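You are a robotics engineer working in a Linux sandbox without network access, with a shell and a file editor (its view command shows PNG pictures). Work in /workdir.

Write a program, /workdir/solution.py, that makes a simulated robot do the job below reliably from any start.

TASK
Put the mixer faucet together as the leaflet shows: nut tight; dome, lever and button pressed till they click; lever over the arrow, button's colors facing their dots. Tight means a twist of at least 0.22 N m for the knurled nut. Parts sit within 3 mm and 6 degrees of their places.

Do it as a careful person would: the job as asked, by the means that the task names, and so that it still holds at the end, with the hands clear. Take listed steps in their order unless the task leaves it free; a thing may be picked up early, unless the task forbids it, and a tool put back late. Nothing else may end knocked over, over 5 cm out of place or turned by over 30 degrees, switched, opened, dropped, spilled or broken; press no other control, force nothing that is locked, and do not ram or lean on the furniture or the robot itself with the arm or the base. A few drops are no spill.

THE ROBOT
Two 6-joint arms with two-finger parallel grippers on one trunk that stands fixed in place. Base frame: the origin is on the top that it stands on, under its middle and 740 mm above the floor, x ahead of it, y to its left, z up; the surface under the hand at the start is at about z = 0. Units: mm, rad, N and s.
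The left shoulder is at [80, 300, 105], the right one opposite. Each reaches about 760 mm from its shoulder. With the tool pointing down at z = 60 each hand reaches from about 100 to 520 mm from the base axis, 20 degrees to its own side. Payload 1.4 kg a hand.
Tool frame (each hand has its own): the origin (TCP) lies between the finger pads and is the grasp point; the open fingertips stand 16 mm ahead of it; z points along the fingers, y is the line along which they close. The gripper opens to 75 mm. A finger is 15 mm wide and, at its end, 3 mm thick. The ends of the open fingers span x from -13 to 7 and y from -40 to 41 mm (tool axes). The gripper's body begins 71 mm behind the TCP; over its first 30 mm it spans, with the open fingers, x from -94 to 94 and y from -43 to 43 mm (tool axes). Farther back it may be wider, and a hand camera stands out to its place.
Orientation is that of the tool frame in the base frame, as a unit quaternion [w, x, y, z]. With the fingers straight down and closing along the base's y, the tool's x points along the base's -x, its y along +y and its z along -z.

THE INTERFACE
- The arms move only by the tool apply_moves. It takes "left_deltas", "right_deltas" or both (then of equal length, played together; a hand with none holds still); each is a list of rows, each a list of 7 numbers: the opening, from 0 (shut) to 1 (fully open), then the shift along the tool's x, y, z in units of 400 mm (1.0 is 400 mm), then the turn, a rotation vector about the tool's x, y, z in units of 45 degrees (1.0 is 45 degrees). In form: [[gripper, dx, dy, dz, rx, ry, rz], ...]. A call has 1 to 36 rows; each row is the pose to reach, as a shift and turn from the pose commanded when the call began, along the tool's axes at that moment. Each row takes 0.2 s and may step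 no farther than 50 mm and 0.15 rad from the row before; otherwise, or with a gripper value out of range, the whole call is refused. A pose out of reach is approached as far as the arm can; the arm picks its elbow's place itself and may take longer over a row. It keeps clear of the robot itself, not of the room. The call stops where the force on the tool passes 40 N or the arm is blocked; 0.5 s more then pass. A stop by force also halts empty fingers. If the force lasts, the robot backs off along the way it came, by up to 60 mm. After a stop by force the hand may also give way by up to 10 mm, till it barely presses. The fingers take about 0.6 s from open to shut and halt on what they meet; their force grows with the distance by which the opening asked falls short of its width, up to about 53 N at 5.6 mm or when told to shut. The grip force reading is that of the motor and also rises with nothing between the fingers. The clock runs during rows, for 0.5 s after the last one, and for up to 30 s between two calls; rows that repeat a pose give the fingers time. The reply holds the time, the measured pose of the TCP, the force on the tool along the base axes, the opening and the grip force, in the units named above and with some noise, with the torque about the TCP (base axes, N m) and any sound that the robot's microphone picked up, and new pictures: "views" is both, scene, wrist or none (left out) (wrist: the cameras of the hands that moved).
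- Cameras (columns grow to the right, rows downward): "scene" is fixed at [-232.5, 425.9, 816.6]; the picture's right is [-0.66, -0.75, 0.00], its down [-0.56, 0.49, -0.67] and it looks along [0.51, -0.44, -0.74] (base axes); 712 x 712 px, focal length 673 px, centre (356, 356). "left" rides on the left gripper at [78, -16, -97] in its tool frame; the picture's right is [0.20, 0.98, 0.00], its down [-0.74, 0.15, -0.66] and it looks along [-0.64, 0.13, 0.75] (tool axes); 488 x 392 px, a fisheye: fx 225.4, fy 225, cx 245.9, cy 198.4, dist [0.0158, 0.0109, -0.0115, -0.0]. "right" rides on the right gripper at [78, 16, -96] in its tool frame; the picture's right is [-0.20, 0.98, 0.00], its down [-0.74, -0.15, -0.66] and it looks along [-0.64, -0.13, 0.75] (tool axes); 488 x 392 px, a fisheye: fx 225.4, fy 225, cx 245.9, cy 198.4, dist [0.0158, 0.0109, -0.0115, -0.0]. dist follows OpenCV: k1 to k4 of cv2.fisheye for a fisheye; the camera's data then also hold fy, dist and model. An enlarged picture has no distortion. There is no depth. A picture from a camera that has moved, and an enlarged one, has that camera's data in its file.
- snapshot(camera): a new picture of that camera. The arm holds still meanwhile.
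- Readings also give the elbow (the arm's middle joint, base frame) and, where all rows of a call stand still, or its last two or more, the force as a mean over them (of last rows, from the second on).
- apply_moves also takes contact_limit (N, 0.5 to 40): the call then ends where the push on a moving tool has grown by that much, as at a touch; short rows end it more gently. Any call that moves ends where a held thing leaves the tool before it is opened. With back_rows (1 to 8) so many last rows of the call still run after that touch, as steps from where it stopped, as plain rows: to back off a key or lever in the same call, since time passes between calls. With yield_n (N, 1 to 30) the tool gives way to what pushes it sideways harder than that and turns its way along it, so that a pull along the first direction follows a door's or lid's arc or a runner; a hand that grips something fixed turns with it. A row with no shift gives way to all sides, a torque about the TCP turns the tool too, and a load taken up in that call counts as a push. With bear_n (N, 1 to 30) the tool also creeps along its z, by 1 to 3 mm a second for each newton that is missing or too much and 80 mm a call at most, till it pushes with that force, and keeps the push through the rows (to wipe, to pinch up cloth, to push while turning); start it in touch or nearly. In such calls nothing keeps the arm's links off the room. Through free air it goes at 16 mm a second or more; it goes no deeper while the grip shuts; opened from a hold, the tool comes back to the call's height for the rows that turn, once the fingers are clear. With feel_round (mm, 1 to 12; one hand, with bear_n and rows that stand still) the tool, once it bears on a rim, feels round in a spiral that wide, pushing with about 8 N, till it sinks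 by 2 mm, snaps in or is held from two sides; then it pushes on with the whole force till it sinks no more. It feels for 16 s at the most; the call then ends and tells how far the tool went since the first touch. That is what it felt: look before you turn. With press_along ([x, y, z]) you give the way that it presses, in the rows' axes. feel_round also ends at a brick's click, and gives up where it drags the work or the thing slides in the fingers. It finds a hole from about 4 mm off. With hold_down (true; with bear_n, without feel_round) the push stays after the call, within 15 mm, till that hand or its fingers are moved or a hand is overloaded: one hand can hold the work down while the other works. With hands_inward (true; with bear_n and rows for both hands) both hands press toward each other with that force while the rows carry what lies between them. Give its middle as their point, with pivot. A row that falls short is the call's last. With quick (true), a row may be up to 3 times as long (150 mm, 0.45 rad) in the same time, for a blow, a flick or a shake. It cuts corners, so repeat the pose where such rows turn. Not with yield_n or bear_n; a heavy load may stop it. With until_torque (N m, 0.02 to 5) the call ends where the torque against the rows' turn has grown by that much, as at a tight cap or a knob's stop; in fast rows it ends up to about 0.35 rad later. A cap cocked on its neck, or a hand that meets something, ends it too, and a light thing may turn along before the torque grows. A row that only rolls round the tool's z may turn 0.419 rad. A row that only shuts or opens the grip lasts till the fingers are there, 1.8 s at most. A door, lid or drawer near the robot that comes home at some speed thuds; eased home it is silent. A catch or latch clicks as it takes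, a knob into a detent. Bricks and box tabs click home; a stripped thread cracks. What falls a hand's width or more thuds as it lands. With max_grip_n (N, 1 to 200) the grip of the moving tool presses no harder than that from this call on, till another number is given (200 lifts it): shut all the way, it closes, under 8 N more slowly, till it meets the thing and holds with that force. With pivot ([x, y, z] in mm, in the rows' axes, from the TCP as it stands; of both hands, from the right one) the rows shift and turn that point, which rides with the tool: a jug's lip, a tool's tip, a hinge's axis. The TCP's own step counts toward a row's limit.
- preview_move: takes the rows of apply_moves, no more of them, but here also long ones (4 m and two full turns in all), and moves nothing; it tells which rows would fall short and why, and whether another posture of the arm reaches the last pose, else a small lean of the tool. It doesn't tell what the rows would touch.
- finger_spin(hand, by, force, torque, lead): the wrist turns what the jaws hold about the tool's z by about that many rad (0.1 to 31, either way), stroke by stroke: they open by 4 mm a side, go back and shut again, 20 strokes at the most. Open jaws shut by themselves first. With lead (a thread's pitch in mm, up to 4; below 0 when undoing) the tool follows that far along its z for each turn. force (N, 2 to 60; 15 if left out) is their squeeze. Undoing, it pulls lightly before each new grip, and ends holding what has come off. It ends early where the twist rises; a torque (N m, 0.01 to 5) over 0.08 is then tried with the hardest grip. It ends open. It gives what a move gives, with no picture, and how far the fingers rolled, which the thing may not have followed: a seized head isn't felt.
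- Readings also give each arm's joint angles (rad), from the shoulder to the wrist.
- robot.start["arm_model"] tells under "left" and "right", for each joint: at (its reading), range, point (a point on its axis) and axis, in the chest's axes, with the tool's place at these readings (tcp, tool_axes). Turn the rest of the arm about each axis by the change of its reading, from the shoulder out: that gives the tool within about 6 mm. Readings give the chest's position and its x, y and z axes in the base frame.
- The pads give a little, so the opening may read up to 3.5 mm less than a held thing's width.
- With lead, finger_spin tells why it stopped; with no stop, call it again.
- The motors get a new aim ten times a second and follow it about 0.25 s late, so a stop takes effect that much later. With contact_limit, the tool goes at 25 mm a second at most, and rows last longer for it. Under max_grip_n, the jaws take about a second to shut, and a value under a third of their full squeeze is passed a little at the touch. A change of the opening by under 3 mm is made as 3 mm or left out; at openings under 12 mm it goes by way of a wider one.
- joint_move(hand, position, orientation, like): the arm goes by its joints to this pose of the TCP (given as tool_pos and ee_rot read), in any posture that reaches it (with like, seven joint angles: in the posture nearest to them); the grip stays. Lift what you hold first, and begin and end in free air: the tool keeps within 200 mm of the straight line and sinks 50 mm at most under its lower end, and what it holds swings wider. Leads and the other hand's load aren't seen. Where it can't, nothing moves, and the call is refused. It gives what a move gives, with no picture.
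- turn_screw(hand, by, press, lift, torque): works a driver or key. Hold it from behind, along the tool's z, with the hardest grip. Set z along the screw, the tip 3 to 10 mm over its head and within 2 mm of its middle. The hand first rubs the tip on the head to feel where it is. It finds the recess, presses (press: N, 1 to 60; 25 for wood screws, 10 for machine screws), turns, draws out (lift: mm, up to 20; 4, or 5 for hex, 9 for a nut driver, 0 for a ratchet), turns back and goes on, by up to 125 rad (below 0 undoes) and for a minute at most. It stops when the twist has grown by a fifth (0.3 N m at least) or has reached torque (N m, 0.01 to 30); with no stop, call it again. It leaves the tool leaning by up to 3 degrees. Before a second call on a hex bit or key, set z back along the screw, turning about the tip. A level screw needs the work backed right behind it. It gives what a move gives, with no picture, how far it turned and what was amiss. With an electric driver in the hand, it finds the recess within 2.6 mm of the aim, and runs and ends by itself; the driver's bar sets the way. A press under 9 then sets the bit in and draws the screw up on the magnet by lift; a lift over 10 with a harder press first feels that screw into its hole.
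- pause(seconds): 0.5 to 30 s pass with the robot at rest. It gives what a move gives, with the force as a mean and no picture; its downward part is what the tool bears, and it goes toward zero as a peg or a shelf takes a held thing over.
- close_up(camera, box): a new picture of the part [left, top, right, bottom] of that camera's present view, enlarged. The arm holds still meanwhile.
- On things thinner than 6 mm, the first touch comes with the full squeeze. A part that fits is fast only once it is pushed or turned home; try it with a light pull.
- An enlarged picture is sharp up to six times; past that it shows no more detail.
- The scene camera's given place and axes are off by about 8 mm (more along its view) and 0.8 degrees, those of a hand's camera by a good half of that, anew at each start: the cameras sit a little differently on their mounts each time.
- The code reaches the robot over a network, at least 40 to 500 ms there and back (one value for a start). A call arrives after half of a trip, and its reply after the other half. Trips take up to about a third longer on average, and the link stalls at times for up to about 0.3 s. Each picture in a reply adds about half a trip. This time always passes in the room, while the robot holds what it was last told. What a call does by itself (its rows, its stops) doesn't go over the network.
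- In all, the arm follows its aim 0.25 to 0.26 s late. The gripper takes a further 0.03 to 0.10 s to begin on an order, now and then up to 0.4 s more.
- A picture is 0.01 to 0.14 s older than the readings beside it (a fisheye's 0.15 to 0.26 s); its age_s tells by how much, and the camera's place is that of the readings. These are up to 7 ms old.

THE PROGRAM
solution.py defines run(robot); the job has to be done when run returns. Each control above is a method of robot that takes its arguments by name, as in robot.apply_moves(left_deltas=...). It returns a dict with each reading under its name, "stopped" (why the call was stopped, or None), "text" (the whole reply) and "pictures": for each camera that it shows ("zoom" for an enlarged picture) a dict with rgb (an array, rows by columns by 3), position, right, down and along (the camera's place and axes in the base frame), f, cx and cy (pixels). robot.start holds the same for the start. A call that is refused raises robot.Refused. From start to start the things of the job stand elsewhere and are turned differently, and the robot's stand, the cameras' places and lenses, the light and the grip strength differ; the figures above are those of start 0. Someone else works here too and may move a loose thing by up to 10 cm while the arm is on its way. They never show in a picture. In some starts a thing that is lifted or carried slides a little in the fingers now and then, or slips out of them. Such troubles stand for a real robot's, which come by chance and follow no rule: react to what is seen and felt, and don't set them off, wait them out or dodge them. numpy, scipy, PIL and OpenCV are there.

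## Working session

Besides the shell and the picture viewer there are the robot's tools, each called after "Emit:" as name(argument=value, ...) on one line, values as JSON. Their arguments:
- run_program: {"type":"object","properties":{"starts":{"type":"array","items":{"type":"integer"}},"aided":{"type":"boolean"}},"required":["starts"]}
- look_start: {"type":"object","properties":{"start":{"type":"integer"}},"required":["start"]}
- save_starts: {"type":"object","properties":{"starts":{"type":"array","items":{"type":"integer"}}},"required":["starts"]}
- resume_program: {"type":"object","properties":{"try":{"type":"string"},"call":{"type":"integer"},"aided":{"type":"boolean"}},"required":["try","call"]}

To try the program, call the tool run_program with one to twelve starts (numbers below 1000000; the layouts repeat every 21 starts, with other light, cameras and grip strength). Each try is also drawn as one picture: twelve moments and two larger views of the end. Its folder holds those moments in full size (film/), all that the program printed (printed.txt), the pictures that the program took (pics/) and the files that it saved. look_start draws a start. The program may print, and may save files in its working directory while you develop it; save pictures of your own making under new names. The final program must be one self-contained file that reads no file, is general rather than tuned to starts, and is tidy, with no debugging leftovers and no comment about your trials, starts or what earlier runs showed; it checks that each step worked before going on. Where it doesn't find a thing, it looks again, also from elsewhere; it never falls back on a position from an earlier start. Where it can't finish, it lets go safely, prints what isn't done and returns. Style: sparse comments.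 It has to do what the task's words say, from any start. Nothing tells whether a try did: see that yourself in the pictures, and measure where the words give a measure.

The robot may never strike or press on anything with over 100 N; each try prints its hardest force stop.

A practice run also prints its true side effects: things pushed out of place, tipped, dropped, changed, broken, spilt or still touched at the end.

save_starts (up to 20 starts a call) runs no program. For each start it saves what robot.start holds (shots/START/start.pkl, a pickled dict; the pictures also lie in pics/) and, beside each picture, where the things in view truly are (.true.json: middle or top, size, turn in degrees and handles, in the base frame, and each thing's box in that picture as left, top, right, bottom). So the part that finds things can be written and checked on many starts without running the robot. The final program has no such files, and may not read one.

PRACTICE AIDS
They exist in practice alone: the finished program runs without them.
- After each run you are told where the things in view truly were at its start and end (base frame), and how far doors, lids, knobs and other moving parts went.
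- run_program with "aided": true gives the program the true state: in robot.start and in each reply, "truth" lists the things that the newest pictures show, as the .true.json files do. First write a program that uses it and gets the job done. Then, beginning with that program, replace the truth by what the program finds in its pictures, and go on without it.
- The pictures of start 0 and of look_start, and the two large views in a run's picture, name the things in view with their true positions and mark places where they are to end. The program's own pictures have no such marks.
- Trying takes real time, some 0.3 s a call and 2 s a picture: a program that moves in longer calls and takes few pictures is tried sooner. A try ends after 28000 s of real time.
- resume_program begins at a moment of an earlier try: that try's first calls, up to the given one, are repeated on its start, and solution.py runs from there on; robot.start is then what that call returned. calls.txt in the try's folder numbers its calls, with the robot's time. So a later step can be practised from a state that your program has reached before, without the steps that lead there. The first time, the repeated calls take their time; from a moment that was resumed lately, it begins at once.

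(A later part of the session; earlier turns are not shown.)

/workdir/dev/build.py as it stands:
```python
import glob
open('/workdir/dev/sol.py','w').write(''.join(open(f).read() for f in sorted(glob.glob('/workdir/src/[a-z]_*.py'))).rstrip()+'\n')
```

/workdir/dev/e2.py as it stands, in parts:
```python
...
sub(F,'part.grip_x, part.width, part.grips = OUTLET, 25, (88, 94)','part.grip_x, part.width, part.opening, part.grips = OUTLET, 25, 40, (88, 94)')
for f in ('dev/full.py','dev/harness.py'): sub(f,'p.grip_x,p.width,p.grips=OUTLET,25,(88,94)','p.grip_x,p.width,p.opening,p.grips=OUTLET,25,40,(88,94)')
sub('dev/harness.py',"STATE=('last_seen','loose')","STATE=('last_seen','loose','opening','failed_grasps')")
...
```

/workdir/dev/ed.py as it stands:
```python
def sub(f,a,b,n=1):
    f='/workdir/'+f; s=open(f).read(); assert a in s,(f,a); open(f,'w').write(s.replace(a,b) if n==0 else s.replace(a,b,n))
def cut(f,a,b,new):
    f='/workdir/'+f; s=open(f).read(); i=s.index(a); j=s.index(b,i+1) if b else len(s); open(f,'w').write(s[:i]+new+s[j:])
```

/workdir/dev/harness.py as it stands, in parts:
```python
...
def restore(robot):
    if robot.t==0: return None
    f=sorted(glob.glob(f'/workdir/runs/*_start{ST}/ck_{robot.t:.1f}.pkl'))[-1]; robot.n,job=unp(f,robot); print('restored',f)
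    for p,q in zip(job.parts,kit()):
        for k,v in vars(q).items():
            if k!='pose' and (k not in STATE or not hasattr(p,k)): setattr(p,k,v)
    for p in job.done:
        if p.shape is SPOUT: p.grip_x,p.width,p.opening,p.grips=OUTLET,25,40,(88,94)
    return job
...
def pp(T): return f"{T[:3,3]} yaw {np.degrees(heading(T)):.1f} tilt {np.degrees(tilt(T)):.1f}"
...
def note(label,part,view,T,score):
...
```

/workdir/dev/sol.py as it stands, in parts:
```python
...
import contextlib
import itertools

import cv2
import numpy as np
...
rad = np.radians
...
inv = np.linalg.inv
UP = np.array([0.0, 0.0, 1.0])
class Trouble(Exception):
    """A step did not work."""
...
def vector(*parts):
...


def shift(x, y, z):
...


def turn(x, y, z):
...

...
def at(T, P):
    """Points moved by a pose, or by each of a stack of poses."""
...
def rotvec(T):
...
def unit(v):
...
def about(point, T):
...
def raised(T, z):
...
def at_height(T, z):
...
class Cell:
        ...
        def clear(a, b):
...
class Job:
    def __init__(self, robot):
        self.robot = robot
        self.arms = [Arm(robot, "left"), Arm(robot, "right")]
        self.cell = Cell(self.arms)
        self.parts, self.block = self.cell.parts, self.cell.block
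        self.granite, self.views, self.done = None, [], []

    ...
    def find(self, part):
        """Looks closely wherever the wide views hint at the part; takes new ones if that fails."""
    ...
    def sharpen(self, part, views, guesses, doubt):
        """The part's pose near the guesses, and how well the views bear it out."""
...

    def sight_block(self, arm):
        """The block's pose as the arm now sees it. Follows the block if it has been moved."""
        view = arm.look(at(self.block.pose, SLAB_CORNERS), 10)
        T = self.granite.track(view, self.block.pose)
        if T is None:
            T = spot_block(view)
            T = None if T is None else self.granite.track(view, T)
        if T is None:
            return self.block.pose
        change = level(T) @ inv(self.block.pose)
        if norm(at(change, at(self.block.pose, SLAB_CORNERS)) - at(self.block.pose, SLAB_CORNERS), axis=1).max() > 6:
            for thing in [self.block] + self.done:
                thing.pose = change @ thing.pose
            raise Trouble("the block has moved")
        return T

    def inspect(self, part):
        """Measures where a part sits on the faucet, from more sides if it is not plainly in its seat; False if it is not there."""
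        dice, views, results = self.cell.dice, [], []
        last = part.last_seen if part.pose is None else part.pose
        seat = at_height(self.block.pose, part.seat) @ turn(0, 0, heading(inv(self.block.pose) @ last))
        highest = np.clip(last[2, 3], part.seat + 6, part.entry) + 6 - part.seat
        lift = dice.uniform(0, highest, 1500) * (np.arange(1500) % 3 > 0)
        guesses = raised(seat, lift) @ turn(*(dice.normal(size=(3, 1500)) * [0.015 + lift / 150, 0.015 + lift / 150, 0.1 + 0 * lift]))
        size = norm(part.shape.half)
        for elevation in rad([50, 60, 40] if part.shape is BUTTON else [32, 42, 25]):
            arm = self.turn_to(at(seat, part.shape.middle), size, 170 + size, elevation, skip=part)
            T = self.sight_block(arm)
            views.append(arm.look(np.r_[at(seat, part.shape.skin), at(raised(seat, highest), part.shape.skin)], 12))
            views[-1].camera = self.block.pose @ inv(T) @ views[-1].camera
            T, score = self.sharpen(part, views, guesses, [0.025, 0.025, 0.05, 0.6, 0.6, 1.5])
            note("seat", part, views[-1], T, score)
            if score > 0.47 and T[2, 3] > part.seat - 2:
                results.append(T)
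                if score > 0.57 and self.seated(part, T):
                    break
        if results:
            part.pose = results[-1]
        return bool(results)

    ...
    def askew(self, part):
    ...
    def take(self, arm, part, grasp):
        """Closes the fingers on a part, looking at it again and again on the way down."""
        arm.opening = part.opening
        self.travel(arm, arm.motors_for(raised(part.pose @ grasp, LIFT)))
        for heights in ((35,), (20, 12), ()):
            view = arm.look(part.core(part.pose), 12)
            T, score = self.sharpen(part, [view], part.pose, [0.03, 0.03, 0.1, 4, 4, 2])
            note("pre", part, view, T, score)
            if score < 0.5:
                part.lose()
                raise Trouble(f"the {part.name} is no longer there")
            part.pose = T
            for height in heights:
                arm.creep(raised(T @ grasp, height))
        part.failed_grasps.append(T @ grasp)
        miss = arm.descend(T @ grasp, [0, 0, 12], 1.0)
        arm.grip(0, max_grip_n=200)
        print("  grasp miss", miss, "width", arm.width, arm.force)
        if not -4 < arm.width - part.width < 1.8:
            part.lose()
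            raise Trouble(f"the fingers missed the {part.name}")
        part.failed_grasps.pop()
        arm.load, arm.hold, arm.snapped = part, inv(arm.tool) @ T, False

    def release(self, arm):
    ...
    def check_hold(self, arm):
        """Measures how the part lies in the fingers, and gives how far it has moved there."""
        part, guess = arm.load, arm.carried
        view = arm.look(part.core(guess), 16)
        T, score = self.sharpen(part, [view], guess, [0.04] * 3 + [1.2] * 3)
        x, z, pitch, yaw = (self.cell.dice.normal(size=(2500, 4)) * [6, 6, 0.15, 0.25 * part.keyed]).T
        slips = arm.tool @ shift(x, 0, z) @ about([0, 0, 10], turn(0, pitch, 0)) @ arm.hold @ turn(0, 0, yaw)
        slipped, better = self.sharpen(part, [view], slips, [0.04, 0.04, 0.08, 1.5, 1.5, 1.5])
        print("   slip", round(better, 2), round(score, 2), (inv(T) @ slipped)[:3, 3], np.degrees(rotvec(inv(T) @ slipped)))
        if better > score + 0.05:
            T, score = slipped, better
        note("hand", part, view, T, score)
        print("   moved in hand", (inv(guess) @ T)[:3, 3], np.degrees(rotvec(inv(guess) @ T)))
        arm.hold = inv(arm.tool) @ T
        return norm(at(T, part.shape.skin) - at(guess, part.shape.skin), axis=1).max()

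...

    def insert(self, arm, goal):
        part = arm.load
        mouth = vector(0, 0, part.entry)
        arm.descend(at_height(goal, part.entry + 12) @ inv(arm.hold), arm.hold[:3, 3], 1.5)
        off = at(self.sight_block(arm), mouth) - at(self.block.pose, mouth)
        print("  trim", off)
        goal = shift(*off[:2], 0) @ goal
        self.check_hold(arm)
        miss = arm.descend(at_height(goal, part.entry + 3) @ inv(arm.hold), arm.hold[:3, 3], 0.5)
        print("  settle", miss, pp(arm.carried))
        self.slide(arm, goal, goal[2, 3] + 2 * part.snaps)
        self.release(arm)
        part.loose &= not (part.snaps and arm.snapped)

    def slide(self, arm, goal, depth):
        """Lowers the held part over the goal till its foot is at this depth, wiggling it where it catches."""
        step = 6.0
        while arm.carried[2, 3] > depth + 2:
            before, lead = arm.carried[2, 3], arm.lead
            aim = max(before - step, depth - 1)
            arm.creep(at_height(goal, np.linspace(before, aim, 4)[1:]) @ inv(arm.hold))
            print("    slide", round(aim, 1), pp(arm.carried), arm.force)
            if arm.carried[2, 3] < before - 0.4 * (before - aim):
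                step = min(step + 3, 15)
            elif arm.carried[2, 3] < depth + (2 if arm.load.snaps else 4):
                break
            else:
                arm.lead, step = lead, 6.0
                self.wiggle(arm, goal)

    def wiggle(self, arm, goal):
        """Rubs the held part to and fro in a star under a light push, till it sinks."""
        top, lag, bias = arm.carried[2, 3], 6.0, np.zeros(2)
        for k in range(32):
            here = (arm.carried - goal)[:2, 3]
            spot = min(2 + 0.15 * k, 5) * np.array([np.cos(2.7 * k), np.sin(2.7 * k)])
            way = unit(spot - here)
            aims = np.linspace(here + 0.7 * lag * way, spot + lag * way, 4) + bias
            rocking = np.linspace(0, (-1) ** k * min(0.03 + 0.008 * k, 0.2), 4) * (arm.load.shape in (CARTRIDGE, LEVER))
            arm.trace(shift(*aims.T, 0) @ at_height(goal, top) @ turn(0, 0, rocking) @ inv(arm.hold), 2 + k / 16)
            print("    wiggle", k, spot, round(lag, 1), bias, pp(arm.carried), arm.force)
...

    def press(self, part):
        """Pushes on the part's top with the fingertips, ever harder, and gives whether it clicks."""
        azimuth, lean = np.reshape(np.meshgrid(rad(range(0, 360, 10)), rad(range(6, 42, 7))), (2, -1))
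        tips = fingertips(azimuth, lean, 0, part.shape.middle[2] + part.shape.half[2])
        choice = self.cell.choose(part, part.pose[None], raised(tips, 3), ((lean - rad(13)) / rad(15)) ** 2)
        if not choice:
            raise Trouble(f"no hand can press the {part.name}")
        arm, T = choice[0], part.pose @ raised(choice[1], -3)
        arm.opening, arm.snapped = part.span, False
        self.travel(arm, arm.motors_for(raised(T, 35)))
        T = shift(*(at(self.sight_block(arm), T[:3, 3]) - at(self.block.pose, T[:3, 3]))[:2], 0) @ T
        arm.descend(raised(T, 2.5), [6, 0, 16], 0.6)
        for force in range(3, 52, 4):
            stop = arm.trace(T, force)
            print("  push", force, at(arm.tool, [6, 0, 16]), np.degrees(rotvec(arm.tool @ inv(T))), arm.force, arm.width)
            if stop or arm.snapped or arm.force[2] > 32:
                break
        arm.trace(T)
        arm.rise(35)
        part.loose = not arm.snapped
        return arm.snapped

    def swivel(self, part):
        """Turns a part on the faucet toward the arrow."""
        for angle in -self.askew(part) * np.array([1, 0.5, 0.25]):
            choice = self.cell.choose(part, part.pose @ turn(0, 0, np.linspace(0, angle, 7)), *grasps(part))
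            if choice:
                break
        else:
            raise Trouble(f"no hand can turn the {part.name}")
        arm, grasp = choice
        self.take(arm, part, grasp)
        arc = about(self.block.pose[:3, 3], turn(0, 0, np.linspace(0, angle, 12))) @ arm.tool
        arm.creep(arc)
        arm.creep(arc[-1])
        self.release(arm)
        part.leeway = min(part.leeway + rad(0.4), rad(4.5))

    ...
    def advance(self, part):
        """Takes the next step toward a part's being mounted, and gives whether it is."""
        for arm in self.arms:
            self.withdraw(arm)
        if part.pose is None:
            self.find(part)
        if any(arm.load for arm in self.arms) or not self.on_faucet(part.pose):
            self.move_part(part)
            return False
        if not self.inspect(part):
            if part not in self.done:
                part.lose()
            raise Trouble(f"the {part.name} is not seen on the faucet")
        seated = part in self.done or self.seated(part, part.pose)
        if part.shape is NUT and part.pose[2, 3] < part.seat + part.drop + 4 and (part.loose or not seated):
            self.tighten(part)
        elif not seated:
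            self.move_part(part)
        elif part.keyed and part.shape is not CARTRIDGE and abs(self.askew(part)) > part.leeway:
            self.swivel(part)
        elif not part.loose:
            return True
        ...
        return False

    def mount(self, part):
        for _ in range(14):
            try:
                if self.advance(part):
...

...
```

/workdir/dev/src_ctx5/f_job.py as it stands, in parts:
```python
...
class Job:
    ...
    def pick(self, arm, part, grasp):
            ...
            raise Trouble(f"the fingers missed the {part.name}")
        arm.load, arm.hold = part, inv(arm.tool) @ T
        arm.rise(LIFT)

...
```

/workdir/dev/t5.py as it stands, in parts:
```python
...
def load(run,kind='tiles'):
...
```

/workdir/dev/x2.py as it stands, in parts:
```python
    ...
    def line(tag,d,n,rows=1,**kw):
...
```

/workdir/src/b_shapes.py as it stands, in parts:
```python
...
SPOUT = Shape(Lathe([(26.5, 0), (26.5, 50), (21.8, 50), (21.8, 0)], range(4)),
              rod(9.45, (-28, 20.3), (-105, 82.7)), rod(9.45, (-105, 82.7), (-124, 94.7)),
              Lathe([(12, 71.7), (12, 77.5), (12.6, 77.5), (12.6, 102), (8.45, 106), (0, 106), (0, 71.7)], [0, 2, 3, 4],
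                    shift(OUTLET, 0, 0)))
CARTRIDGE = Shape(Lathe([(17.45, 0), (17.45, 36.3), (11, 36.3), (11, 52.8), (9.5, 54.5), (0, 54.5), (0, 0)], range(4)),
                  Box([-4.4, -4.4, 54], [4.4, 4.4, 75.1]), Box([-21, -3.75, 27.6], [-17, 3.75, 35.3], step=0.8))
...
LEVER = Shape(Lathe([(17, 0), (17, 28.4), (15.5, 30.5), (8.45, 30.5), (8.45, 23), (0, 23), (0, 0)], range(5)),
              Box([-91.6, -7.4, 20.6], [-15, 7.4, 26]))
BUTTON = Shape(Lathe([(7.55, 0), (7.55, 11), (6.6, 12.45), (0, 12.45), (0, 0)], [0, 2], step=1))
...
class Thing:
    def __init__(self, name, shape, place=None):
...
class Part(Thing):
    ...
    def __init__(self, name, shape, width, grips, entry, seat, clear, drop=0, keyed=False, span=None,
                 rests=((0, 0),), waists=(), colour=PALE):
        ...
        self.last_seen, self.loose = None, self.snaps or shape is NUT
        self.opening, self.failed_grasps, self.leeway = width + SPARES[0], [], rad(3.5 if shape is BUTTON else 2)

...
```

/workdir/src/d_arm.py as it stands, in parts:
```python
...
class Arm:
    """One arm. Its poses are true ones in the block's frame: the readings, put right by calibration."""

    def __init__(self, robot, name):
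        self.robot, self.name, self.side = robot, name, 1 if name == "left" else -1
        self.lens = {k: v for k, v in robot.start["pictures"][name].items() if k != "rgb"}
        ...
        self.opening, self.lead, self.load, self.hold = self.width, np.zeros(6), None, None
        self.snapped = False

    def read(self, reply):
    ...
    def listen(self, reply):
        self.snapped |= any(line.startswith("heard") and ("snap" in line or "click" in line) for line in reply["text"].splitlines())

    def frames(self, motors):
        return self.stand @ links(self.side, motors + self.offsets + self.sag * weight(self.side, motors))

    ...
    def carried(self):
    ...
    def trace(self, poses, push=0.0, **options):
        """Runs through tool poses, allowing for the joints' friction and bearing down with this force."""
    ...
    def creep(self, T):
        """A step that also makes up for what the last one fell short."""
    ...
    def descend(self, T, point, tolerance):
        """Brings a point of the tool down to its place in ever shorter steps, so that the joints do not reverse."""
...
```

```bash
cd /workdir/dev; cp -r ../src src_ctx8; cat > /tmp/e.py <<'E'
import sys; sys.path.insert(0,'/workdir/dev')
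from ed import *
F='src/f_job.py'; D='src/d_arm.py'; B='src/b_shapes.py'; A='src/a_geometry.py'
sub(A,'import itertools\n','import itertools\nimport re\n')
sub(D,'def __init__(self, robot, name):\n        self.robot, self.name, self.side = robot, name, 1 if name == "left" else -1','def __init__(self, robot, name, sounds):\n        self.robot, self.name, self.sounds, self.side = robot, name, sounds, 1 if name == "left" else -1')
sub(D,'        self.snapped = False\n','')
cut(D,'        self.snapped |=','\n    def frames','''        for line in reply["text"].splitlines():
            if line.startswith("heard"):
                self.sounds += re.findall("snap|click|pop", line)
''')
sub(F,'''        self.robot = robot
        self.arms = [Arm(robot, "left"), Arm(robot, "right")]''','''        self.robot, self.sounds = robot, []
        self.arms = [Arm(robot, name, self.sounds) for name in ("left", "right")]''')
sub(F,'''    def sight_block(self, arm):''','''    def weigh(self, part, views, expected, doubt, unexpected):
        """As sharpen; one of the unexpected poses is taken only if it fits clearly better."""
        T, score = self.sharpen(part, views, expected, doubt)
        other, better = self.sharpen(part, views, unexpected, [0.06, 0.06, 0.09, 1.5, 1.5, 1.5])
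        print("   weigh", round(score, 2), round(better, 2), (inv(T) @ other)[:3, 3], np.degrees(rotvec(inv(T) @ other)))
        return (other, better) if better > score + 0.06 else (T, score)

    def sight_block(self, arm):''')
sub(F,'''        lift = dice.uniform(0, highest, 1500) * (np.arange(1500) % 3 > 0)
        guesses = raised(seat, lift) @ turn(*(dice.normal(size=(3, 1500)) * [0.015 + lift / 150, 0.015 + lift / 150, 0.1 + 0 * lift]))
''','''        lift = dice.uniform(0, highest, 3000) * (np.arange(3000) % 3 > 0)
        x, y, roll, pitch, yaw = dice.normal(size=(5, 3000))
        upright = raised(seat, lift) @ turn(*[roll, pitch] * (0.015 + lift / 150), 0.1 * yaw)
        cocked = shift(2 * x, 2 * y, lift) @ seat @ about(part.shape.middle * UP, turn(0.35 * roll, 0.35 * pitch, 0.3 * yaw))
''')
sub(F,'T, score = self.sharpen(part, views, guesses, [0.025, 0.025, 0.05, 0.6, 0.6, 1.5])','T, score = self.weigh(part, views, upright, [0.025, 0.025, 0.05, 0.6, 0.6, 1.5], cocked)')
cut(F,'        T, score = self.sharpen(part, [view], guess, [0.04] * 3 + [1.2] * 3)','        note("hand"','''        x, z, pitch, yaw = (self.cell.dice.normal(size=(2500, 4)) * [6, 6, 0.15, 0.25 * part.keyed]).T
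        slips = arm.tool @ shift(x, 0, z) @ about([0, 0, 10], turn(0, pitch, 0)) @ arm.hold @ turn(0, 0, yaw)
        T, score = self.weigh(part, [view], guess, [0.04] * 3 + [1.2] * 3, slips)
''')
sub(F,'arm.load, arm.hold, arm.snapped = part, inv(arm.tool) @ T, False','arm.load, arm.hold = part, inv(arm.tool) @ T')
cut(F,'    def insert(self, arm, goal):','    def press(self','''    def insert(self, arm, goal):
        part = arm.load
        mouth, above = vector(0, 0, part.entry), part.entry - goal[2, 3]
        arm.descend(raised(goal, above + 12) @ inv(arm.hold), arm.hold[:3, 3], 1.5)
        off = at(self.sight_block(arm), mouth) - at(self.block.pose, mouth)
        print("  trim", off)
        goal = shift(*off) @ goal
        self.check_hold(arm)
        miss = arm.descend(raised(goal, above + 3) @ inv(arm.hold), arm.hold[:3, 3], 0.5)
        print("  settle", miss, pp(arm.carried))
        self.sounds.clear()
        self.slide(arm, goal, 2.5 if part.shape is BUTTON else 4 + 3 * part.snaps)
        self.release(arm)

    def slide(self, arm, goal, slack):
        """Lowers the held part to the goal, wiggling it where it catches farther above than slack."""
        step, depth = 6.0, goal[2, 3]
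        while arm.carried[2, 3] > depth + 2:
            before, lead = arm.carried[2, 3], arm.lead
            aim = max(before - step, depth - 1)
            arm.creep(at_height(goal, np.linspace(before, aim, 4)[1:]) @ inv(arm.hold))
            print("    slide", round(aim, 1), pp(arm.carried), arm.force)
            if arm.carried[2, 3] < before - 0.4 * (before - aim):
                step = min(step + 3, 15)
            elif arm.carried[2, 3] < depth + slack:
                break
            else:
                arm.lead, step = lead, 6.0
                self.wiggle(arm, goal)

    def wiggle(self, arm, goal):
        """Rubs the held part to and fro in a star under a light push, till it sinks."""
        top, lag, bias = arm.carried[2, 3], 5.0, np.zeros(2)
        for k in range(32):
            here = (arm.carried - goal)[:2, 3]
            spot = min(2 + 0.15 * k, 5) * np.array([np.cos(2.7 * k), np.sin(2.7 * k)])
            way = unit(spot - here)
            aims = np.linspace(here + 0.7 * lag * way, spot + lag * way, 4) + bias
            rocking = np.linspace(0, (-1) ** k * min(0.03 + 0.008 * k, 0.2), 4) * (arm.load.shape in (CARTRIDGE, LEVER))
            arm.trace(shift(*aims.T, 0) @ at_height(goal, top) @ turn(0, 0, rocking) @ inv(arm.hold), 2 + k / 16)
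            print("    wiggle", k, spot, round(lag, 1), bias, pp(arm.carried), arm.force)
            if arm.carried[2, 3] < max(top - 2.5, goal[2, 3] + 2):
                return
            short = spot - (arm.carried - goal)[:2, 3]
            lag, bias = np.clip(lag + 0.6 * short @ way, 1, 14), np.clip(bias + 0.3 * short, -6, 6)
        raise Trouble(f"the {arm.load.name} does not go on")

''')
sub(F,'"""Pushes on the part\'s top with the fingertips, ever harder, and gives whether it clicks."""','"""Pushes on the part\'s top with the fingertips, ever harder, and gives whether it has clicked."""')
sub(F,'arm.opening, arm.snapped = part.span, False','arm.opening, heard = part.span, len(self.sounds)')
sub(F,'for force in range(3, 52, 4):','for force in range(3, 28 if self.clicked() else 52, 4):')
sub(F,'if stop or arm.snapped or arm.force[2] > 32:','if stop or len(self.sounds) > heard or arm.force[2] > 32:')
sub(F,'''        part.loose = not arm.snapped
        return arm.snapped
''','''        part.loose = not self.clicked()
        return not part.loose

    def clicked(self):
        return self.sounds[-1:] not in ([], ["pop"])
''')
sub(F,'''        arm, grasp = choice
        self.take(arm, part, grasp)
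''','''        arm, grasp = choice
        self.take(arm, part, raised(grasp, -1.5 * (part.shape is BUTTON)))
''')
sub(F,'''        if part.pose is None:
            self.find(part)
        if any''','''        part.loose |= part.snaps and self.sounds[-1:] == ["pop"]
        if part.pose is None:
            self.find(part)
        if any''')
sub(F,'''        elif part.keyed and part.shape is not CARTRIDGE and abs(self.askew(part)) > part.leeway:
            self.swivel(part)''','''        elif part.keyed and part.shape is not CARTRIDGE and abs(self.askew(part)) > part.leeway + rad(5) * part.loose:
            self.swivel(part)''')
sub(F,'''    def mount(self, part):
''','''    def mount(self, part):
        self.sounds.clear()
''')
sub(B,'rad(3.5 if shape is BUTTON else 2)','rad(3 if shape is BUTTON else 2)')
sub('dev/harness.py',"    for p in job.done:\n        if p.shape is SPOUT","    if not hasattr(job,'sounds'):\n        job.sounds=[]\n        for a in job.arms: a.sounds=job.sounds\n    for p in job.done:\n        if p.shape is SPOUT")
E
python3 /tmp/e.py; python3 build.py; grep -n "snapped" sol.py; echo "import sys; sys.path.insert(0,'/workdir/dev'); from full import run" > ../solution.py; timeout 560 python3 k1.py 2 14 19
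```

```text
start 2 sim 642 cpu 13 rss 244
   foot ring right 2.9 spare 15 h 4.0 [-0. -0. 45.] yaw 30.0 tilt 0.0 lean 43.0
   lower glide ring left 2.9 spare 15 h -1.0 [ 0.   0.  56.5] yaw -70.0 tilt 0.0 lean 29.0
   spout right 4.9 spare 15 h 39.0 [ 0.  0. 48.] yaw -0.0 tilt 0.0 lean 29.0
   upper glide ring left 10.5 spare 15 h 3.0 [ -0.  -0. 107.] yaw 70.0 tilt 0.0 lean -34.0
   cartridge right 3.5 spare 15 h 44.0 [-0.  0. 85.] yaw -0.0 tilt 0.0 lean 29.0
   nut right 2.1 spare 15 h 6.0 [  0.    0.  109.5] yaw 60.0 tilt 0.0 lean 22.0
   dome right 2.6 spare 15 h 9.0 [  0.    0.  124.5] yaw 70.0 tilt 0.0 lean 22.0
   choose dome ('right', np.float64(20.0), array([ 4., -4., 23.]))
   lever right 2.3 spare 15 h 10.0 [  0.    0.  143.5] yaw 0.0 tilt 0.0 lean 29.0
   choose lever ('right', np.float64(27.0), array([ 5.,  3., 36.]))
   button right 5.1 spare 15 h 11.0 [  0.    0.  167.5] yaw 0.0 tilt 0.0 lean 29.0
   choose button ('right', np.float64(27.0), array([ 5.,  3., 18.]))
   choose spout ('right', np.float64(36.0), array([-127.,    1.,   92.]))
   choose lever ('right', np.float64(29.0), array([ 3.,  0., 10.]))
   OK
start 14 sim 804 cpu 26 rss 258
   foot ring left 5.6 spare 15 h 0.0 [-125.   -0.    0.] yaw -30.0 tilt 0.0 lean 1.0
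   foot ring right 2.8 spare 15 h 4.0 [ 0.  0. 45.] yaw -70.0 tilt 0.0 lean 43.0
   lower glide ring left 2.7 spare 15 h -2.0 [-0.   0.  56.5] yaw -40.0 tilt 0.0 lean 22.0
   spout left 4.8 spare 15 h 17.0 [ 0. -0. 48.] yaw 90.0 tilt 0.0 lean 29.0
   choose spout ('left', np.float64(15.0), array([ 1., -1., 16.]))
   upper glide ring left 3.1 spare 15 h -2.0 [  0.   0. 107.] yaw -50.0 tilt 0.0 lean 22.0
   cartridge right 5.9 spare 15 h 43.0 [ -95. -120.    0.] yaw -40.0 tilt 0.0 lean 22.0
   cartridge left 3.3 spare 15 h 44.0 [ 0.  0. 85.] yaw 0.0 tilt 0.0 lean 29.0
   nut right 2.2 spare 15 h 7.0 [  0.    0.  109.5] yaw 40.0 tilt 0.0 lean 29.0
   dome right 3.8 spare 15 h 9.0 [ -0.   -0.  124.5] yaw -110.0 tilt 0.0 lean 29.0
   choose dome ('left', np.float64(27.0), array([ 3.,  5., 24.]))
   lever left 2.0 spare 15 h 9.0 [  0.    0.  143.5] yaw 0.0 tilt 0.0 lean 22.0
   choose lever ('left', np.float64(27.0), array([ 4., -3., 36.]))
   button right 5.5 spare 15 h 12.0 [  0.    0.  167.5] yaw -0.0 tilt 0.0 lean 36.0
   choose button ('left', np.float64(27.0), array([ 5., -3., 18.]))
   choose spout ('left', np.float64(36.0), array([-127.,   -1.,   92.]))
   choose lever ('left', np.float64(29.0), array([ 3., -1., 10.]))
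   OK
start 19 sim 673 cpu 13 rss 258
   foot ring right 2.7 spare 15 h 4.0 [ 0.  0. 45.] yaw 140.0 tilt 0.0 lean 43.0
   lower glide ring left 2.8 spare 15 h -1.0 [ 0.   0.  56.5] yaw -80.0 tilt 0.0 lean 29.0
   spout left 3.1 spare 15 h 17.0 [-0.  0. 48.] yaw -0.0 tilt 0.0 lean 29.0
   upper glide ring left 3.2 spare 15 h -1.0 [ -0.   0. 107.] yaw -50.0 tilt 0.0 lean 29.0
   cartridge right 3.3 spare 15 h 43.0 [-0. -0. 85.] yaw 0.0 tilt 0.0 lean 22.0
   nut right 2.1 spare 15 h 6.0 [  0.    0.  109.5] yaw 50.0 tilt 0.0 lean 22.0
   dome right 2.6 spare 15 h 9.0 [  0.   -0.  124.5] yaw 70.0 tilt 0.0 lean 22.0
   choose dome ('right', np.float64(27.0), array([ 5., -2., 24.]))
   lever right 4.3 spare 15 h 10.0 [  -5.   -180.      8.39] yaw 80.0 tilt 15.0 lean 29.0
   lever right 2.1 spare 15 h 9.0 [ -0.   -0.  143.5] yaw 0.0 tilt 0.0 lean 22.0
   choose lever ('right', np.float64(27.0), array([ 5.,  3., 36.]))
   button right 5.2 spare 15 h 11.0 [  0.    0.  167.5] yaw -0.0 tilt 0.0 lean 29.0
   choose button ('right', np.float64(27.0), array([ 4.,  3., 18.]))
   choose spout ('right', np.float64(36.0), array([-127.,    1.,   92.]))
   choose lever ('right', np.float64(29.0), array([ 2.,  1., 10.]))
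   OK
```

```bash
cd /workdir/dev; python3 - <<'E'
from ed import *
sub('src/f_job.py','2.5 if part.shape is BUTTON else 4 + 3 * part.snaps','2.5 if part.shape is BUTTON else 4')
E
python3 build.py; timeout 500 python3 k1.py 6 10 | cut -c1-110
```

```text
start 6 sim 717 cpu 63 rss 252
   foot ring right 2.7 spare 15 h 4.0 [ 0.  0. 45.] yaw 90.0 tilt 0.0 lean 43.0
   lower glide ring left 2.7 spare 15 h -1.0 [ 0.   0.  56.5] yaw -70.0 tilt 0.0 lean 29.0
   spout left 8.7 spare 15 h 44.0 [-110.   -120.     20.01] yaw -165.7 tilt 40.6 lean 80.0
   spout right 4.5 spare 15 h 17.0 [-0. -0. 48.] yaw -90.0 tilt 0.0 lean 29.0
   choose spout ('right', np.float64(15.0), array([ 1.,  1., 16.]))
   upper glide ring left 3.2 spare 15 h -1.0 [  0.   0. 107.] yaw -60.0 tilt 0.0 lean 29.0
   cartridge right 3.3 spare 15 h 43.0 [ 0.  0. 85.] yaw 0.0 tilt 0.0 lean 22.0
   nut right 2.1 spare 15 h 6.0 [ -0.    0.  109.5] yaw 50.0 tilt 0.0 lean 22.0
   dome right 2.6 spare 15 h 9.0 [  0.    0.  124.5] yaw 80.0 tilt 0.0 lean 22.0
   choose dome ('right', np.float64(20.0), array([ 4., -4., 23.]))
   lever right 3.5 spare 15 h 9.0 [  0.   -0.  143.5] yaw -0.0 tilt 0.0 lean 15.0
   choose lever ('right', np.float64(27.0), array([ 5.,  3., 36.]))
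   button right 4.9 spare 15 h 11.0 [  0.    0.  167.5] yaw -0.0 tilt 0.0 lean 29.0
   choose button ('right', np.float64(27.0), array([ 4.,  3., 18.]))
   choose spout ('right', np.float64(36.0), array([-127.,    1.,   92.]))
   choose lever ('right', np.float64(29.0), array([ 2.,  1., 10.]))
   OK
start 10 sim 685 cpu 17 rss 252
   foot ring right 2.7 spare 15 h 4.0 [-0.  0. 45.] yaw -20.0 tilt 0.0 lean 43.0
   lower glide ring left 2.8 spare 15 h -1.0 [ 0.   0.  56.5] yaw -80.0 tilt 0.0 lean 29.0
   spout left 4.6 spare 15 h 18.0 [-0. -0. 48.] yaw 75.0 tilt 0.0 lean 36.0
   choose spout ('right', np.float64(22.0), array([ 2., -1., 16.]))
   upper glide ring left 3.2 spare 15 h -1.0 [  0.   0. 107.] yaw -50.0 tilt 0.0 lean 29.0
   cartridge right 3.2 spare 15 h 43.0 [ 0.  0. 85.] yaw -0.0 tilt 0.0 lean 22.0
   nut right 2.1 spare 15 h 6.0 [ -0.   -0.  109.5] yaw 60.0 tilt 0.0 lean 22.0
   dome right 2.6 spare 15 h 9.0 [  0.    0.  124.5] yaw 80.0 tilt 0.0 lean 22.0
   choose dome ('right', np.float64(20.0), array([ 4., -4., 23.]))
   lever right 5.1 spare 15 h 9.0 [-125.   -300.      4.39] yaw 20.0 tilt 15.0 lean 15.0
   lever right 2.1 spare 15 h 9.0 [ -0.    0.  143.5] yaw -0.0 tilt 0.0 lean 22.0
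   choose lever ('right', np.float64(27.0), array([ 5.,  3., 36.]))
   button right 5.4 spare 15 h 11.0 [  0.    0.  167.5] yaw 0.0 tilt 0.0 lean 29.0
   choose button ('right', np.float64(27.0), array([ 5.,  3., 18.]))
   choose spout ('right', np.float64(36.0), array([-127.,    1.,   92.]))
   choose lever ('right', np.float64(29.0), array([ 2.,  1., 10.]))
   OK
```

Emit:
run_program(starts=[2,6,19,10,7], aided=true)

```text
start 2: the program ran to its end; ended at 1399 s after 702 calls; force stops 0; side effects: none; picture: runs/036_start2/film.png
truly, at the start (base frame, mm): foot ring middle [294.0, 77.0, 10.0], turned -88.0 degrees; glide ring middle [288.0, 253.0, 15.0], turned -88.0 degrees; glide ring middle [157.0, 306.0, 2.0], turned -25.0 degrees; swivel spout middle [385.0, 150.0, 32.0], turned -81.0 degrees; valve cartridge middle [339.0, -323.0, 42.0], turned 143.0 degrees; knurled nut middle [357.0, -435.0, 18.0], turned -92.0 degrees; dome cover middle [354.0, -523.0, 13.0], turned -92.0 degrees; faucet lever middle [258.0, -447.0, 16.0], turned -23.0 degrees; hot and cold button middle [191.0, -450.0, 7.0], turned 81.0 degrees; parts tray middle [333.0, 167.0, 37.0], turned -88.0 degrees; parts tray middle [315.0, -434.0, 11.0], turned -92.0 degrees; faucet block middle [315.0, -163.0, 61.0], turned -90.0 degrees
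truly, at the end (base frame, mm): foot ring middle [315.0, -163.0, 38.0], turned -52.0 degrees; glide ring middle [315.0, -164.0, 102.0], turned -144.0 degrees; glide ring middle [316.0, -163.0, 46.0], turned -71.0 degrees; swivel spout middle [255.0, -163.0, 100.0], turned -90.0 degrees; knurled nut middle [315.0, -163.0, 118.0], turned -99.0 degrees; dome cover middle [315.0, -163.0, 134.0], turned -8.0 degrees; faucet lever middle [278.0, -164.0, 159.0], turned -90.0 degrees; hot and cold button middle [316.0, -163.0, 174.0], turned -89.0 degrees; parts tray middle [315.0, -434.0, 11.0], turned -92.0 degrees; faucet block middle [315.0, -163.0, 61.0], turned -90.0 degrees; parts tray middle [333.0, 167.0, 37.0], turned -88.0 degrees; leaflet middle [559.0, -213.0, 133.0], turned -88.0 degrees

start 6: the program ran to its end; ended at 1857 s after 808 calls; force stops 0; side effects: none; picture: runs/036_start6/film.png
truly, at the start (base frame, mm): foot ring middle [121.0, 91.0, 6.0], turned 37.0 degrees; glide ring middle [293.0, 283.0, 15.0], turned -90.0 degrees; glide ring middle [293.0, 195.0, 15.0], turned -90.0 degrees; swivel spout middle [441.0, 289.0, 27.0], turned 123.0 degrees; valve cartridge middle [316.0, -322.0, 42.0], turned 164.0 degrees; knurled nut middle [374.0, -400.0, 18.0], turned -87.0 degrees; dome cover middle [379.0, -488.0, 13.0], turned -87.0 degrees; faucet lever middle [246.0, -481.0, 17.0], turned 76.0 degrees; hot and cold button middle [195.0, -383.0, 7.0], turned 147.0 degrees; parts tray middle [335.0, 196.0, 37.0], turned -90.0 degrees; parts tray middle [332.0, -402.0, 11.0], turned -87.0 degrees; leaflet middle [559.0, -48.0, 133.0], turned -91.0 degrees; faucet block middle [315.0, -113.0, 61.0], turned -90.0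 degrees
truly, at the end (base frame, mm): foot ring middle [315.0, -113.0, 38.0], turned 2.0 degrees; glide ring middle [316.0, -113.0, 101.0], turned -174.0 degrees; glide ring middle [315.0, -113.0, 46.0], turned -148.0 degrees; swivel spout middle [255.0, -113.0, 100.0], turned -90.0 degrees; knurled nut middle [315.0, -113.0, 118.0], turned -54.0 degrees; dome cover middle [315.0, -113.0, 134.0], turned -9.0 degrees; faucet lever middle [277.0, -113.0, 159.0], turned -90.0 degrees; hot and cold button middle [315.0, -113.0, 174.0], turned -89.0 degrees; parts tray middle [334.0, -403.0, 11.0], turned -86.0 degrees; parts tray middle [335.0, 196.0, 37.0], turned -90.0 degrees; faucet block middle [315.0, -113.0, 61.0], turned -90.0 degrees

start 19: the program ran to its end; ended at 1531 s after 610 calls; force stops 0; side effects: none; picture: runs/036_start19/film.png
truly, at the start (base frame, mm): foot ring middle [147.0, 71.0, 6.0], turned 91.0 degrees; glide ring middle [281.0, 270.0, 15.0], turned -88.0 degrees; glide ring middle [284.0, 182.0, 15.0], turned -88.0 degrees; swivel spout middle [367.0, 200.0, 57.0], turned -178.0 degrees; valve cartridge middle [336.0, -295.0, 42.0], turned -77.0 degrees; knurled nut middle [378.0, -375.0, 18.0], turned -94.0 degrees; dome cover middle [371.0, -463.0, 13.0], turned -94.0 degrees; faucet lever middle [290.0, -452.0, 19.0], turned 24.0 degrees; hot and cold button middle [227.0, -345.0, 7.0], turned 120.0 degrees; parts tray middle [336.0, -372.0, 11.0], turned -94.0 degrees; parts tray middle [326.0, 183.0, 37.0], turned -88.0 degrees; faucet block middle [315.0, -113.0, 61.0], turned -90.0 degrees; leaflet middle [536.0, 9.0, 133.0], turned -88.0 degrees
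truly, at the end (base frame, mm): glide ring middle [315.0, -113.0, 101.0], turned -138.0 degrees; glide ring middle [315.0, -113.0, 46.0], turned -153.0 degrees; swivel spout middle [255.0, -111.0, 100.0], turned -92.0 degrees; valve cartridge middle [313.0, -113.0, 123.0], turned -90.0 degrees; knurled nut middle [315.0, -113.0, 118.0], turned -101.0 degrees; dome cover middle [382.0, -269.0, 13.0], turned 26.0 degrees; faucet lever middle [290.0, -452.0, 19.0], turned 24.0 degrees; hot and cold button middle [227.0, -345.0, 7.0], turned 120.0 degrees; parts tray middle [336.0, -372.0, 11.0], turned -94.0 degrees; parts tray middle [326.0, 183.0, 37.0], turned -88.0 degrees; faucet block middle [315.0, -113.0, 61.0], turned -90.0 degrees

start 10: the program ran to its end; ended at 1837 s after 1932 calls; force stops 0; side effects: none; picture: runs/036_start10/film.png
truly, at the start (base frame, mm): foot ring middle [137.0, 199.0, 6.0], turned -52.0 degrees; glide ring middle [278.0, 260.0, 15.0], turned -90.0 degrees; glide ring middle [278.0, 172.0, 15.0], turned -90.0 degrees; swivel spout middle [341.0, 52.0, 31.0], turned 65.0 degrees; valve cartridge middle [372.0, -313.0, 42.0], turned -94.0 degrees; knurled nut middle [319.0, -377.0, 18.0], turned -87.0 degrees; dome cover middle [322.0, -472.0, 13.0], turned -48.0 degrees; faucet lever middle [229.0, -450.0, 12.0], turned 23.0 degrees; hot and cold button middle [296.0, -300.0, 11.0], turned 4.0 degrees; parts tray middle [320.0, 172.0, 37.0], turned -90.0 degrees; parts tray middle [325.0, -398.0, 11.0], turned -94.0 degrees; leaflet middle [561.0, -179.0, 133.0], turned -93.0 degrees; faucet block middle [315.0, -113.0, 61.0], turned -90.0 degrees
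truly, at the end (base frame, mm): foot ring middle [315.0, -113.0, 38.0], turned -147.0 degrees; glide ring middle [315.0, -113.0, 101.0], turned -160.0 degrees; glide ring middle [315.0, -114.0, 46.0], turned -178.0 degrees; swivel spout middle [255.0, -111.0, 100.0], turned -92.0 degrees; valve cartridge middle [313.0, -113.0, 123.0], turned -90.0 degrees; knurled nut middle [315.0, -113.0, 118.0], turned -44.0 degrees; dome cover middle [315.0, -113.0, 134.0], turned 9.0 degrees; faucet lever middle [154.0, -425.0, 10.0], turned -70.0 degrees; hot and cold button middle [296.0, -300.0, 11.0], turned 4.0 degrees; parts tray middle [325.0, -398.0, 11.0], turned -94.0 degrees; parts tray middle [320.0, 172.0, 37.0], turned -90.0 degrees; faucet block middle [315.0, -113.0, 61.0], turned -90.0 degrees; leaflet middle [561.0, -179.0, 133.0], turned -93.0 degrees

start 7: the program ran to its end; ended at 1229 s after 638 calls; force stops 0; side effects: none; picture: runs/036_start7/film.png
truly, at the start (base frame, mm): foot ring middle [170.0, 84.0, 6.0], turned 100.0 degrees; glide ring middle [278.0, 260.0, 15.0], turned -90.0 degrees; glide ring middle [278.0, 172.0, 15.0], turned -90.0 degrees; swivel spout middle [397.0, 244.0, 30.0], turned -40.0 degrees; valve cartridge middle [321.0, -299.0, 42.0], turned 70.0 degrees; knurled nut middle [346.0, -383.0, 18.0], turned -92.0 degrees; dome cover middle [342.0, -470.0, 13.0], turned -92.0 degrees; faucet lever middle [223.0, -414.0, 11.0], turned 59.0 degrees; hot and cold button middle [237.0, -489.0, 11.0], turned -110.0 degrees; parts tray middle [320.0, 172.0, 37.0], turned -90.0 degrees; parts tray middle [304.0, -381.0, 11.0], turned -92.0 degrees; faucet block middle [315.0, -113.0, 61.0], turned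 -90.0 degrees
truly, at the end (base frame, mm): foot ring middle [315.0, -113.0, 38.0], turned 3.0 degrees; glide ring middle [315.0, -113.0, 101.0], turned -178.0 degrees; glide ring middle [316.0, -113.0, 46.0], turned -154.0 degrees; swivel spout middle [255.0, -113.0, 100.0], turned -90.0 degrees; knurled nut middle [315.0, -113.0, 118.0], turned -67.0 degrees; dome cover middle [315.0, -113.0, 134.0], turned -28.0 degrees; faucet lever middle [277.0, -113.0, 159.0], turned -91.0 degrees; hot and cold button middle [315.0, -113.0, 174.0], turned -90.0 degrees; parts tray middle [304.0, -380.0, 11.0], turned -92.0 degrees; parts tray middle [320.0, 172.0, 37.0], turned -90.0 degrees; faucet block middle [315.0, -113.0, 61.0], turned -90.0 degrees; leaflet middle [566.0, -169.0, 133.0], turned -84.0 degrees
```

```bash
cd /workdir; sed -n '/done nut/,$p' runs/036_start19/log.txt | grep -v "^   weigh" | cut -c1-170 | head -70
```

```text
== CKPT call 440 t=1040.8 real=1106 wait=942 pics=108 rss=400 done nut
dome right 2.8 spare 15 h 9.0 [ -0.    0.  124.5] yaw -10.0 tilt 0.0 lean 22.0
  pre #53 dome: [  55.29 -351.18    3.57] yaw -8.1 tilt 0.3 score 0.67
  pre #54 dome: [  55.38 -351.04    3.3 ] yaw -8.1 tilt 0.1 score 0.73
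  pre #55 dome: [  56.06 -349.07    3.46] yaw -8.1 tilt 0.4 score 0.81
  grasp miss [-0.03  0.41 -0.13] width 51.9 [-0.2  0.3  1.9]
   [458] heard: thud | stopped in row 11 (right hand): the held thing left the tool; the commanded pose is now the measured one
dome: the dome slipped out
  find #56 dome: [  69.23 -156.     10.27] yaw -105.4 tilt 3.9 score 0.57
  seat #57 dome: [  0.64  -2.49 125.76] yaw -1.1 tilt 37.3 score 0.39
  seat #58 dome: [  0.16  -0.34 122.48] yaw -6.8 tilt 4.1 score 0.31
  seat #59 dome: [  0.09   0.17 124.29] yaw -6.8 tilt 0.9 score 0.34
  tray [ 11.45 296.65   0.16] yaw 1.7 tilt 0.1 ['[ 11. 296.   0.] yaw 2.0 tilt 0.0']
  tray [  20.41 -260.4     0.04] yaw -4.2 tilt 0.1 ['[  21. -259.    0.] yaw -4.0 tilt 0.0']
  find #60 dome: [  72.38 -151.22    7.86] yaw -99.0 tilt 6.0 score 0.47
  find #61 dome: [-238.62  580.47    1.1 ] yaw -70.2 tilt 20.5 score 0.59
  seat #62 dome: [  0.41   0.25 123.69] yaw -0.1 tilt 0.1 score 0.29
  seat #63 dome: [  0.01   0.18 123.08] yaw -0.1 tilt 2.0 score 0.30
  seat #64 dome: [  0.14   0.45 122.99] yaw -0.1 tilt 1.8 score 0.26
  tray [  9.71 295.78   0.27] yaw 2.2 tilt 0.1 ['[ 11. 296.   0.] yaw 2.0 tilt 0.0']
  tray [  20.12 -259.07    0.05] yaw -4.4 tilt 0.0 ['[  21. -259.    0.] yaw -4.0 tilt 0.0']
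  find #65 dome: [  69.2  -153.59    9.29] yaw 141.1 tilt 4.4 score 0.51
  find #66 dome: [-170.43  544.53    1.48] yaw -27.6 tilt 7.0 score 0.27
  find #67 dome: [-184.24  578.35    6.41] yaw 115.0 tilt 5.6 score 0.26
  seat #68 dome: [  0.03   0.25 123.19] yaw -13.1 tilt 1.9 score 0.26
  seat #69 dome: [ -0.11  -0.27 122.73] yaw -13.2 tilt 3.2 score 0.34
  seat #70 dome: [ -0.08  -0.11 123.43] yaw -13.1 tilt 1.6 score 0.33
  tray [  8.7  296.16   0.3 ] yaw 1.6 tilt 0.1 ['[ 11. 296.   0.] yaw 2.0 tilt 0.0']
  tray [  20.49 -262.04    0.34] yaw -4.5 tilt 0.1 ['[  21. -259.    0.] yaw -4.0 tilt 0.0']
  find #71 dome: [  67.61 -154.9    12.01] yaw -82.8 tilt 2.7 score 0.54
  find #72 dome: [-282.01  119.54    8.15] yaw -106.0 tilt 2.6 score 0.25
  seat #73 dome: [  0.55  -0.47 125.51] yaw -6.4 tilt 1.8 score 0.38
  seat #74 dome: [  0.06   0.29 125.16] yaw -6.4 tilt 0.7 score 0.29
  seat #75 dome: [  0.47  -0.06 124.8 ] yaw -6.4 tilt 1.3 score 0.32
Stopped: the dome is not found. Not mounted: dome, lever, button
END 1530.8 1645.6015677452087
```

```bash
cd /workdir; sed -n '/done dome/,$p' runs/036_start10/log.txt | grep -v "^   weigh" | cut -c1-170 | head -70; grep "err lever" runs/036_start10/log.txt
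```

```text
== CKPT call 489 t=1091.8 real=1177 wait=1026 pics=108 rss=433 done dome
lever right 5.1 spare 15 h 9.0 [-125.   -300.      4.39] yaw 20.0 tilt 15.0 lean 15.0
  pre #59 lever: [-101.51 -301.14    1.4 ] yaw 113.5 tilt 7.1 score 0.70
  pre #60 lever: [-101.42 -301.35    1.29] yaw 113.3 tilt 7.0 score 0.83
  pre #61 lever: [-100.84 -301.3     0.82] yaw 113.1 tilt 6.9 score 0.82
  grasp miss [ 0.25 -0.52  0.05] width 33.1 [1.3 0.7 2.4]
  hand #62 lever: [-125.13 -301.06   73.48] yaw 20.9 tilt 14.1 score 0.82
   moved in hand [-2.02  0.23 -1.22] [0.34 0.79 0.12]
lever right 4.1 spare 15 h 9.0 [-125.   -300.      4.39] yaw 20.0 tilt 15.0 lean 15.0
  pre #63 lever: [-123.5  -296.15    3.26] yaw 21.1 tilt 14.2 score 0.75
  pre #64 lever: [-123.13 -295.95    3.35] yaw 21.4 tilt 14.0 score 0.76
  pre #65 lever: [-123.32 -295.67    3.48] yaw 21.4 tilt 14.0 score 0.74
  grasp miss [0.03 0.07 0.48] width 32.9 [ 1.2 -0.3  2.1]
  hand #66 lever: [-127.93 -300.73   74.07] yaw 20.6 tilt 13.5 score 0.76
   moved in hand [-2.69  0.59 -1.63] [0.54 0.9  0.27]
lever right 4.1 spare 15 h 9.0 [-125.   -300.      4.39] yaw 20.0 tilt 15.0 lean 15.0
  pre #67 lever: [-123.79 -298.46    3.16] yaw 20.0 tilt 14.2 score 0.72
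  pre #68 lever: [-123.11 -297.57    3.18] yaw 20.2 tilt 14.0 score 0.73
  pre #69 lever: [-123.37 -297.9     3.19] yaw 20.1 tilt 13.9 score 0.73
  grasp miss [-0.81  0.11 -0.68] width 32.9 [ 0.5 -0.3  2.4]
  hand #70 lever: [-127.96 -299.38   74.31] yaw 20.2 tilt 13.8 score 0.75
   moved in hand [-2.11  0.71 -1.16] [0.09 0.42 0.15]
lever right 4.1 spare 15 h 9.0 [-125.   -300.      4.39] yaw 20.0 tilt 15.0 lean 15.0
  pre #71 lever: [-123.58 -299.21    2.96] yaw 19.7 tilt 14.2 score 0.73
  pre #72 lever: [-123.03 -298.34    3.2 ] yaw 20.0 tilt 14.1 score 0.73
  pre #73 lever: [-123.29 -298.65    3.08] yaw 19.9 tilt 13.9 score 0.73
  grasp miss [0.34 0.29 0.3 ] width 32.9 [0.2 0.3 2.7]
  hand #74 lever: [-127.44 -300.58   73.42] yaw 20.4 tilt 13.8 score 0.75
   moved in hand [-2.28  0.49 -1.24] [0.29 0.62 0.16]
lever right 4.1 spare 15 h 9.0 [-125.   -300.      4.39] yaw 20.0 tilt 15.0 lean 15.0
  pre #75 lever: [-122.94 -297.68    2.83] yaw 20.0 tilt 14.2 score 0.73
  pre #76 lever: [-122.17 -296.5     3.23] yaw 20.2 tilt 14.1 score 0.75
  pre #77 lever: [-122.37 -296.81    3.1 ] yaw 20.3 tilt 13.9 score 0.72
  grasp miss [-0.18 -0.26 -0.57] width 32.9 [ 0.4 -0.5  2.4]
  hand #78 lever: [-127.56 -300.94   73.48] yaw 20.4 tilt 13.5 score 0.76
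   moved in hand [-2.72  0.28 -1.54] [ 0.53  0.79 -0.01]
lever right 4.1 spare 15 h 9.0 [-125.   -300.      4.39] yaw 20.0 tilt 15.0 lean 15.0
  pre #79 lever: [-122.75 -299.26    3.07] yaw 19.7 tilt 14.3 score 0.73
  pre #80 lever: [-122.31 -298.47    3.07] yaw 19.9 tilt 14.1 score 0.74
  pre #81 lever: [-122.21 -298.85    2.94] yaw 19.8 tilt 13.9 score 0.73
  grasp miss [-0.56  0.11  0.86] width 32.9 [-0.7  0.7  2.6]
  hand #82 lever: [-127.19 -300.53   75.1 ] yaw 20.6 tilt 13.7 score 0.75
   moved in hand [-2.41  1.17 -0.84] [0.26 0.62 0.64]
lever right 4.1 spare 15 h 9.0 [-125.   -300.      4.39] yaw 20.0 tilt 15.0 lean 15.0
  pre #83 lever: [-123.82 -297.82    2.58] yaw 19.9 tilt 14.0 score 0.72
  pre #84 lever: [-123.21 -296.82    3.11] yaw 20.0 tilt 14.0 score 0.73
  pre #85 lever: [-123.21 -296.91    3.24] yaw 20.0 tilt 14.0 score 0.73
  grasp miss [ 0.05 -0.14  0.03] width 32.9 [ 1.1 -0.6  2.9]
  hand #86 lever: [-128.3  -301.05   72.41] yaw 20.4 tilt 13.5 score 0.76
   moved in hand [-2.3   0.5  -1.33] [0.67 0.94 0.5 ]
lever right 4.1 spare 15 h 9.0 [-125.   -300.      4.39] yaw 20.0 tilt 15.0 lean 15.0
  pre #87 lever: [-122.2  -298.84    3.17] yaw 19.9 tilt 14.3 score 0.74
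  pre #88 lever: [-121.89 -298.28    2.94] yaw 20.2 tilt 14.0 score 0.73
  pre #89 lever: [-122.46 -299.13    3.41] yaw 19.9 tilt 14.0 score 0.73
  grasp miss [-0.12  0.05  0.64] width 32.9 [ 0.8 -0.5  2.6]
  hand #90 lever: [-127.44 -299.34   73.71] yaw 20.5 tilt 13.9 score 0.76
   moved in hand [-1.78  0.62 -1.66] [0.33 0.51 0.41]
lever right 4.1 spare 15 h 9.0 [-125.   -300.      4.39] yaw 20.0 tilt 15.0 lean 15.0
  pre #91 lever: [-122.55 -299.34    3.36] yaw 20.3 tilt 14.3 score 0.73
  pre #92 lever: [-122.43 -298.73    3.06] yaw 20.5 tilt 14.1 score 0.75
  pre #93 lever: [-122.45 -298.88    3.1 ] yaw 20.5 tilt 14.0 score 0.73
  grasp miss [-0.15 -0.04  0.42] width 32.9 [-0.2 -0.6  2.7]
  hand #94 lever: [-126.98 -300.69   73.14] yaw 20.5 tilt 13.5 score 0.76
   moved in hand [-2.15  0.41 -1.31] [0.57 0.93 0.29]
lever right 4.1 spare 15 h 9.0 [-125.   -300.      4.39] yaw 20.0 tilt 15.0 lean 15.0
  pre #95 lever: [-123.07 -298.74    2.87] yaw 20.1 tilt 14.2 score 0.73
  pre #96 lever: [-123.02 -298.73    2.93] yaw 20.0 tilt 13.9 score 0.74
  pre #97 lever: [-122.63 -298.76    3.28] yaw 20.2 tilt 14.0 score 0.73
  grasp miss [-0.34  0.4  -0.41] width 32.9 [ 0.8 -0.1  2.8]
  hand #98 lever: [-127.95 -301.17   73.04] yaw 20.7 tilt 13.4 score 0.77
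  err lever             [-0.86 -0.17  1.14] yaw 1.0 tilt 7.0 7.0
```

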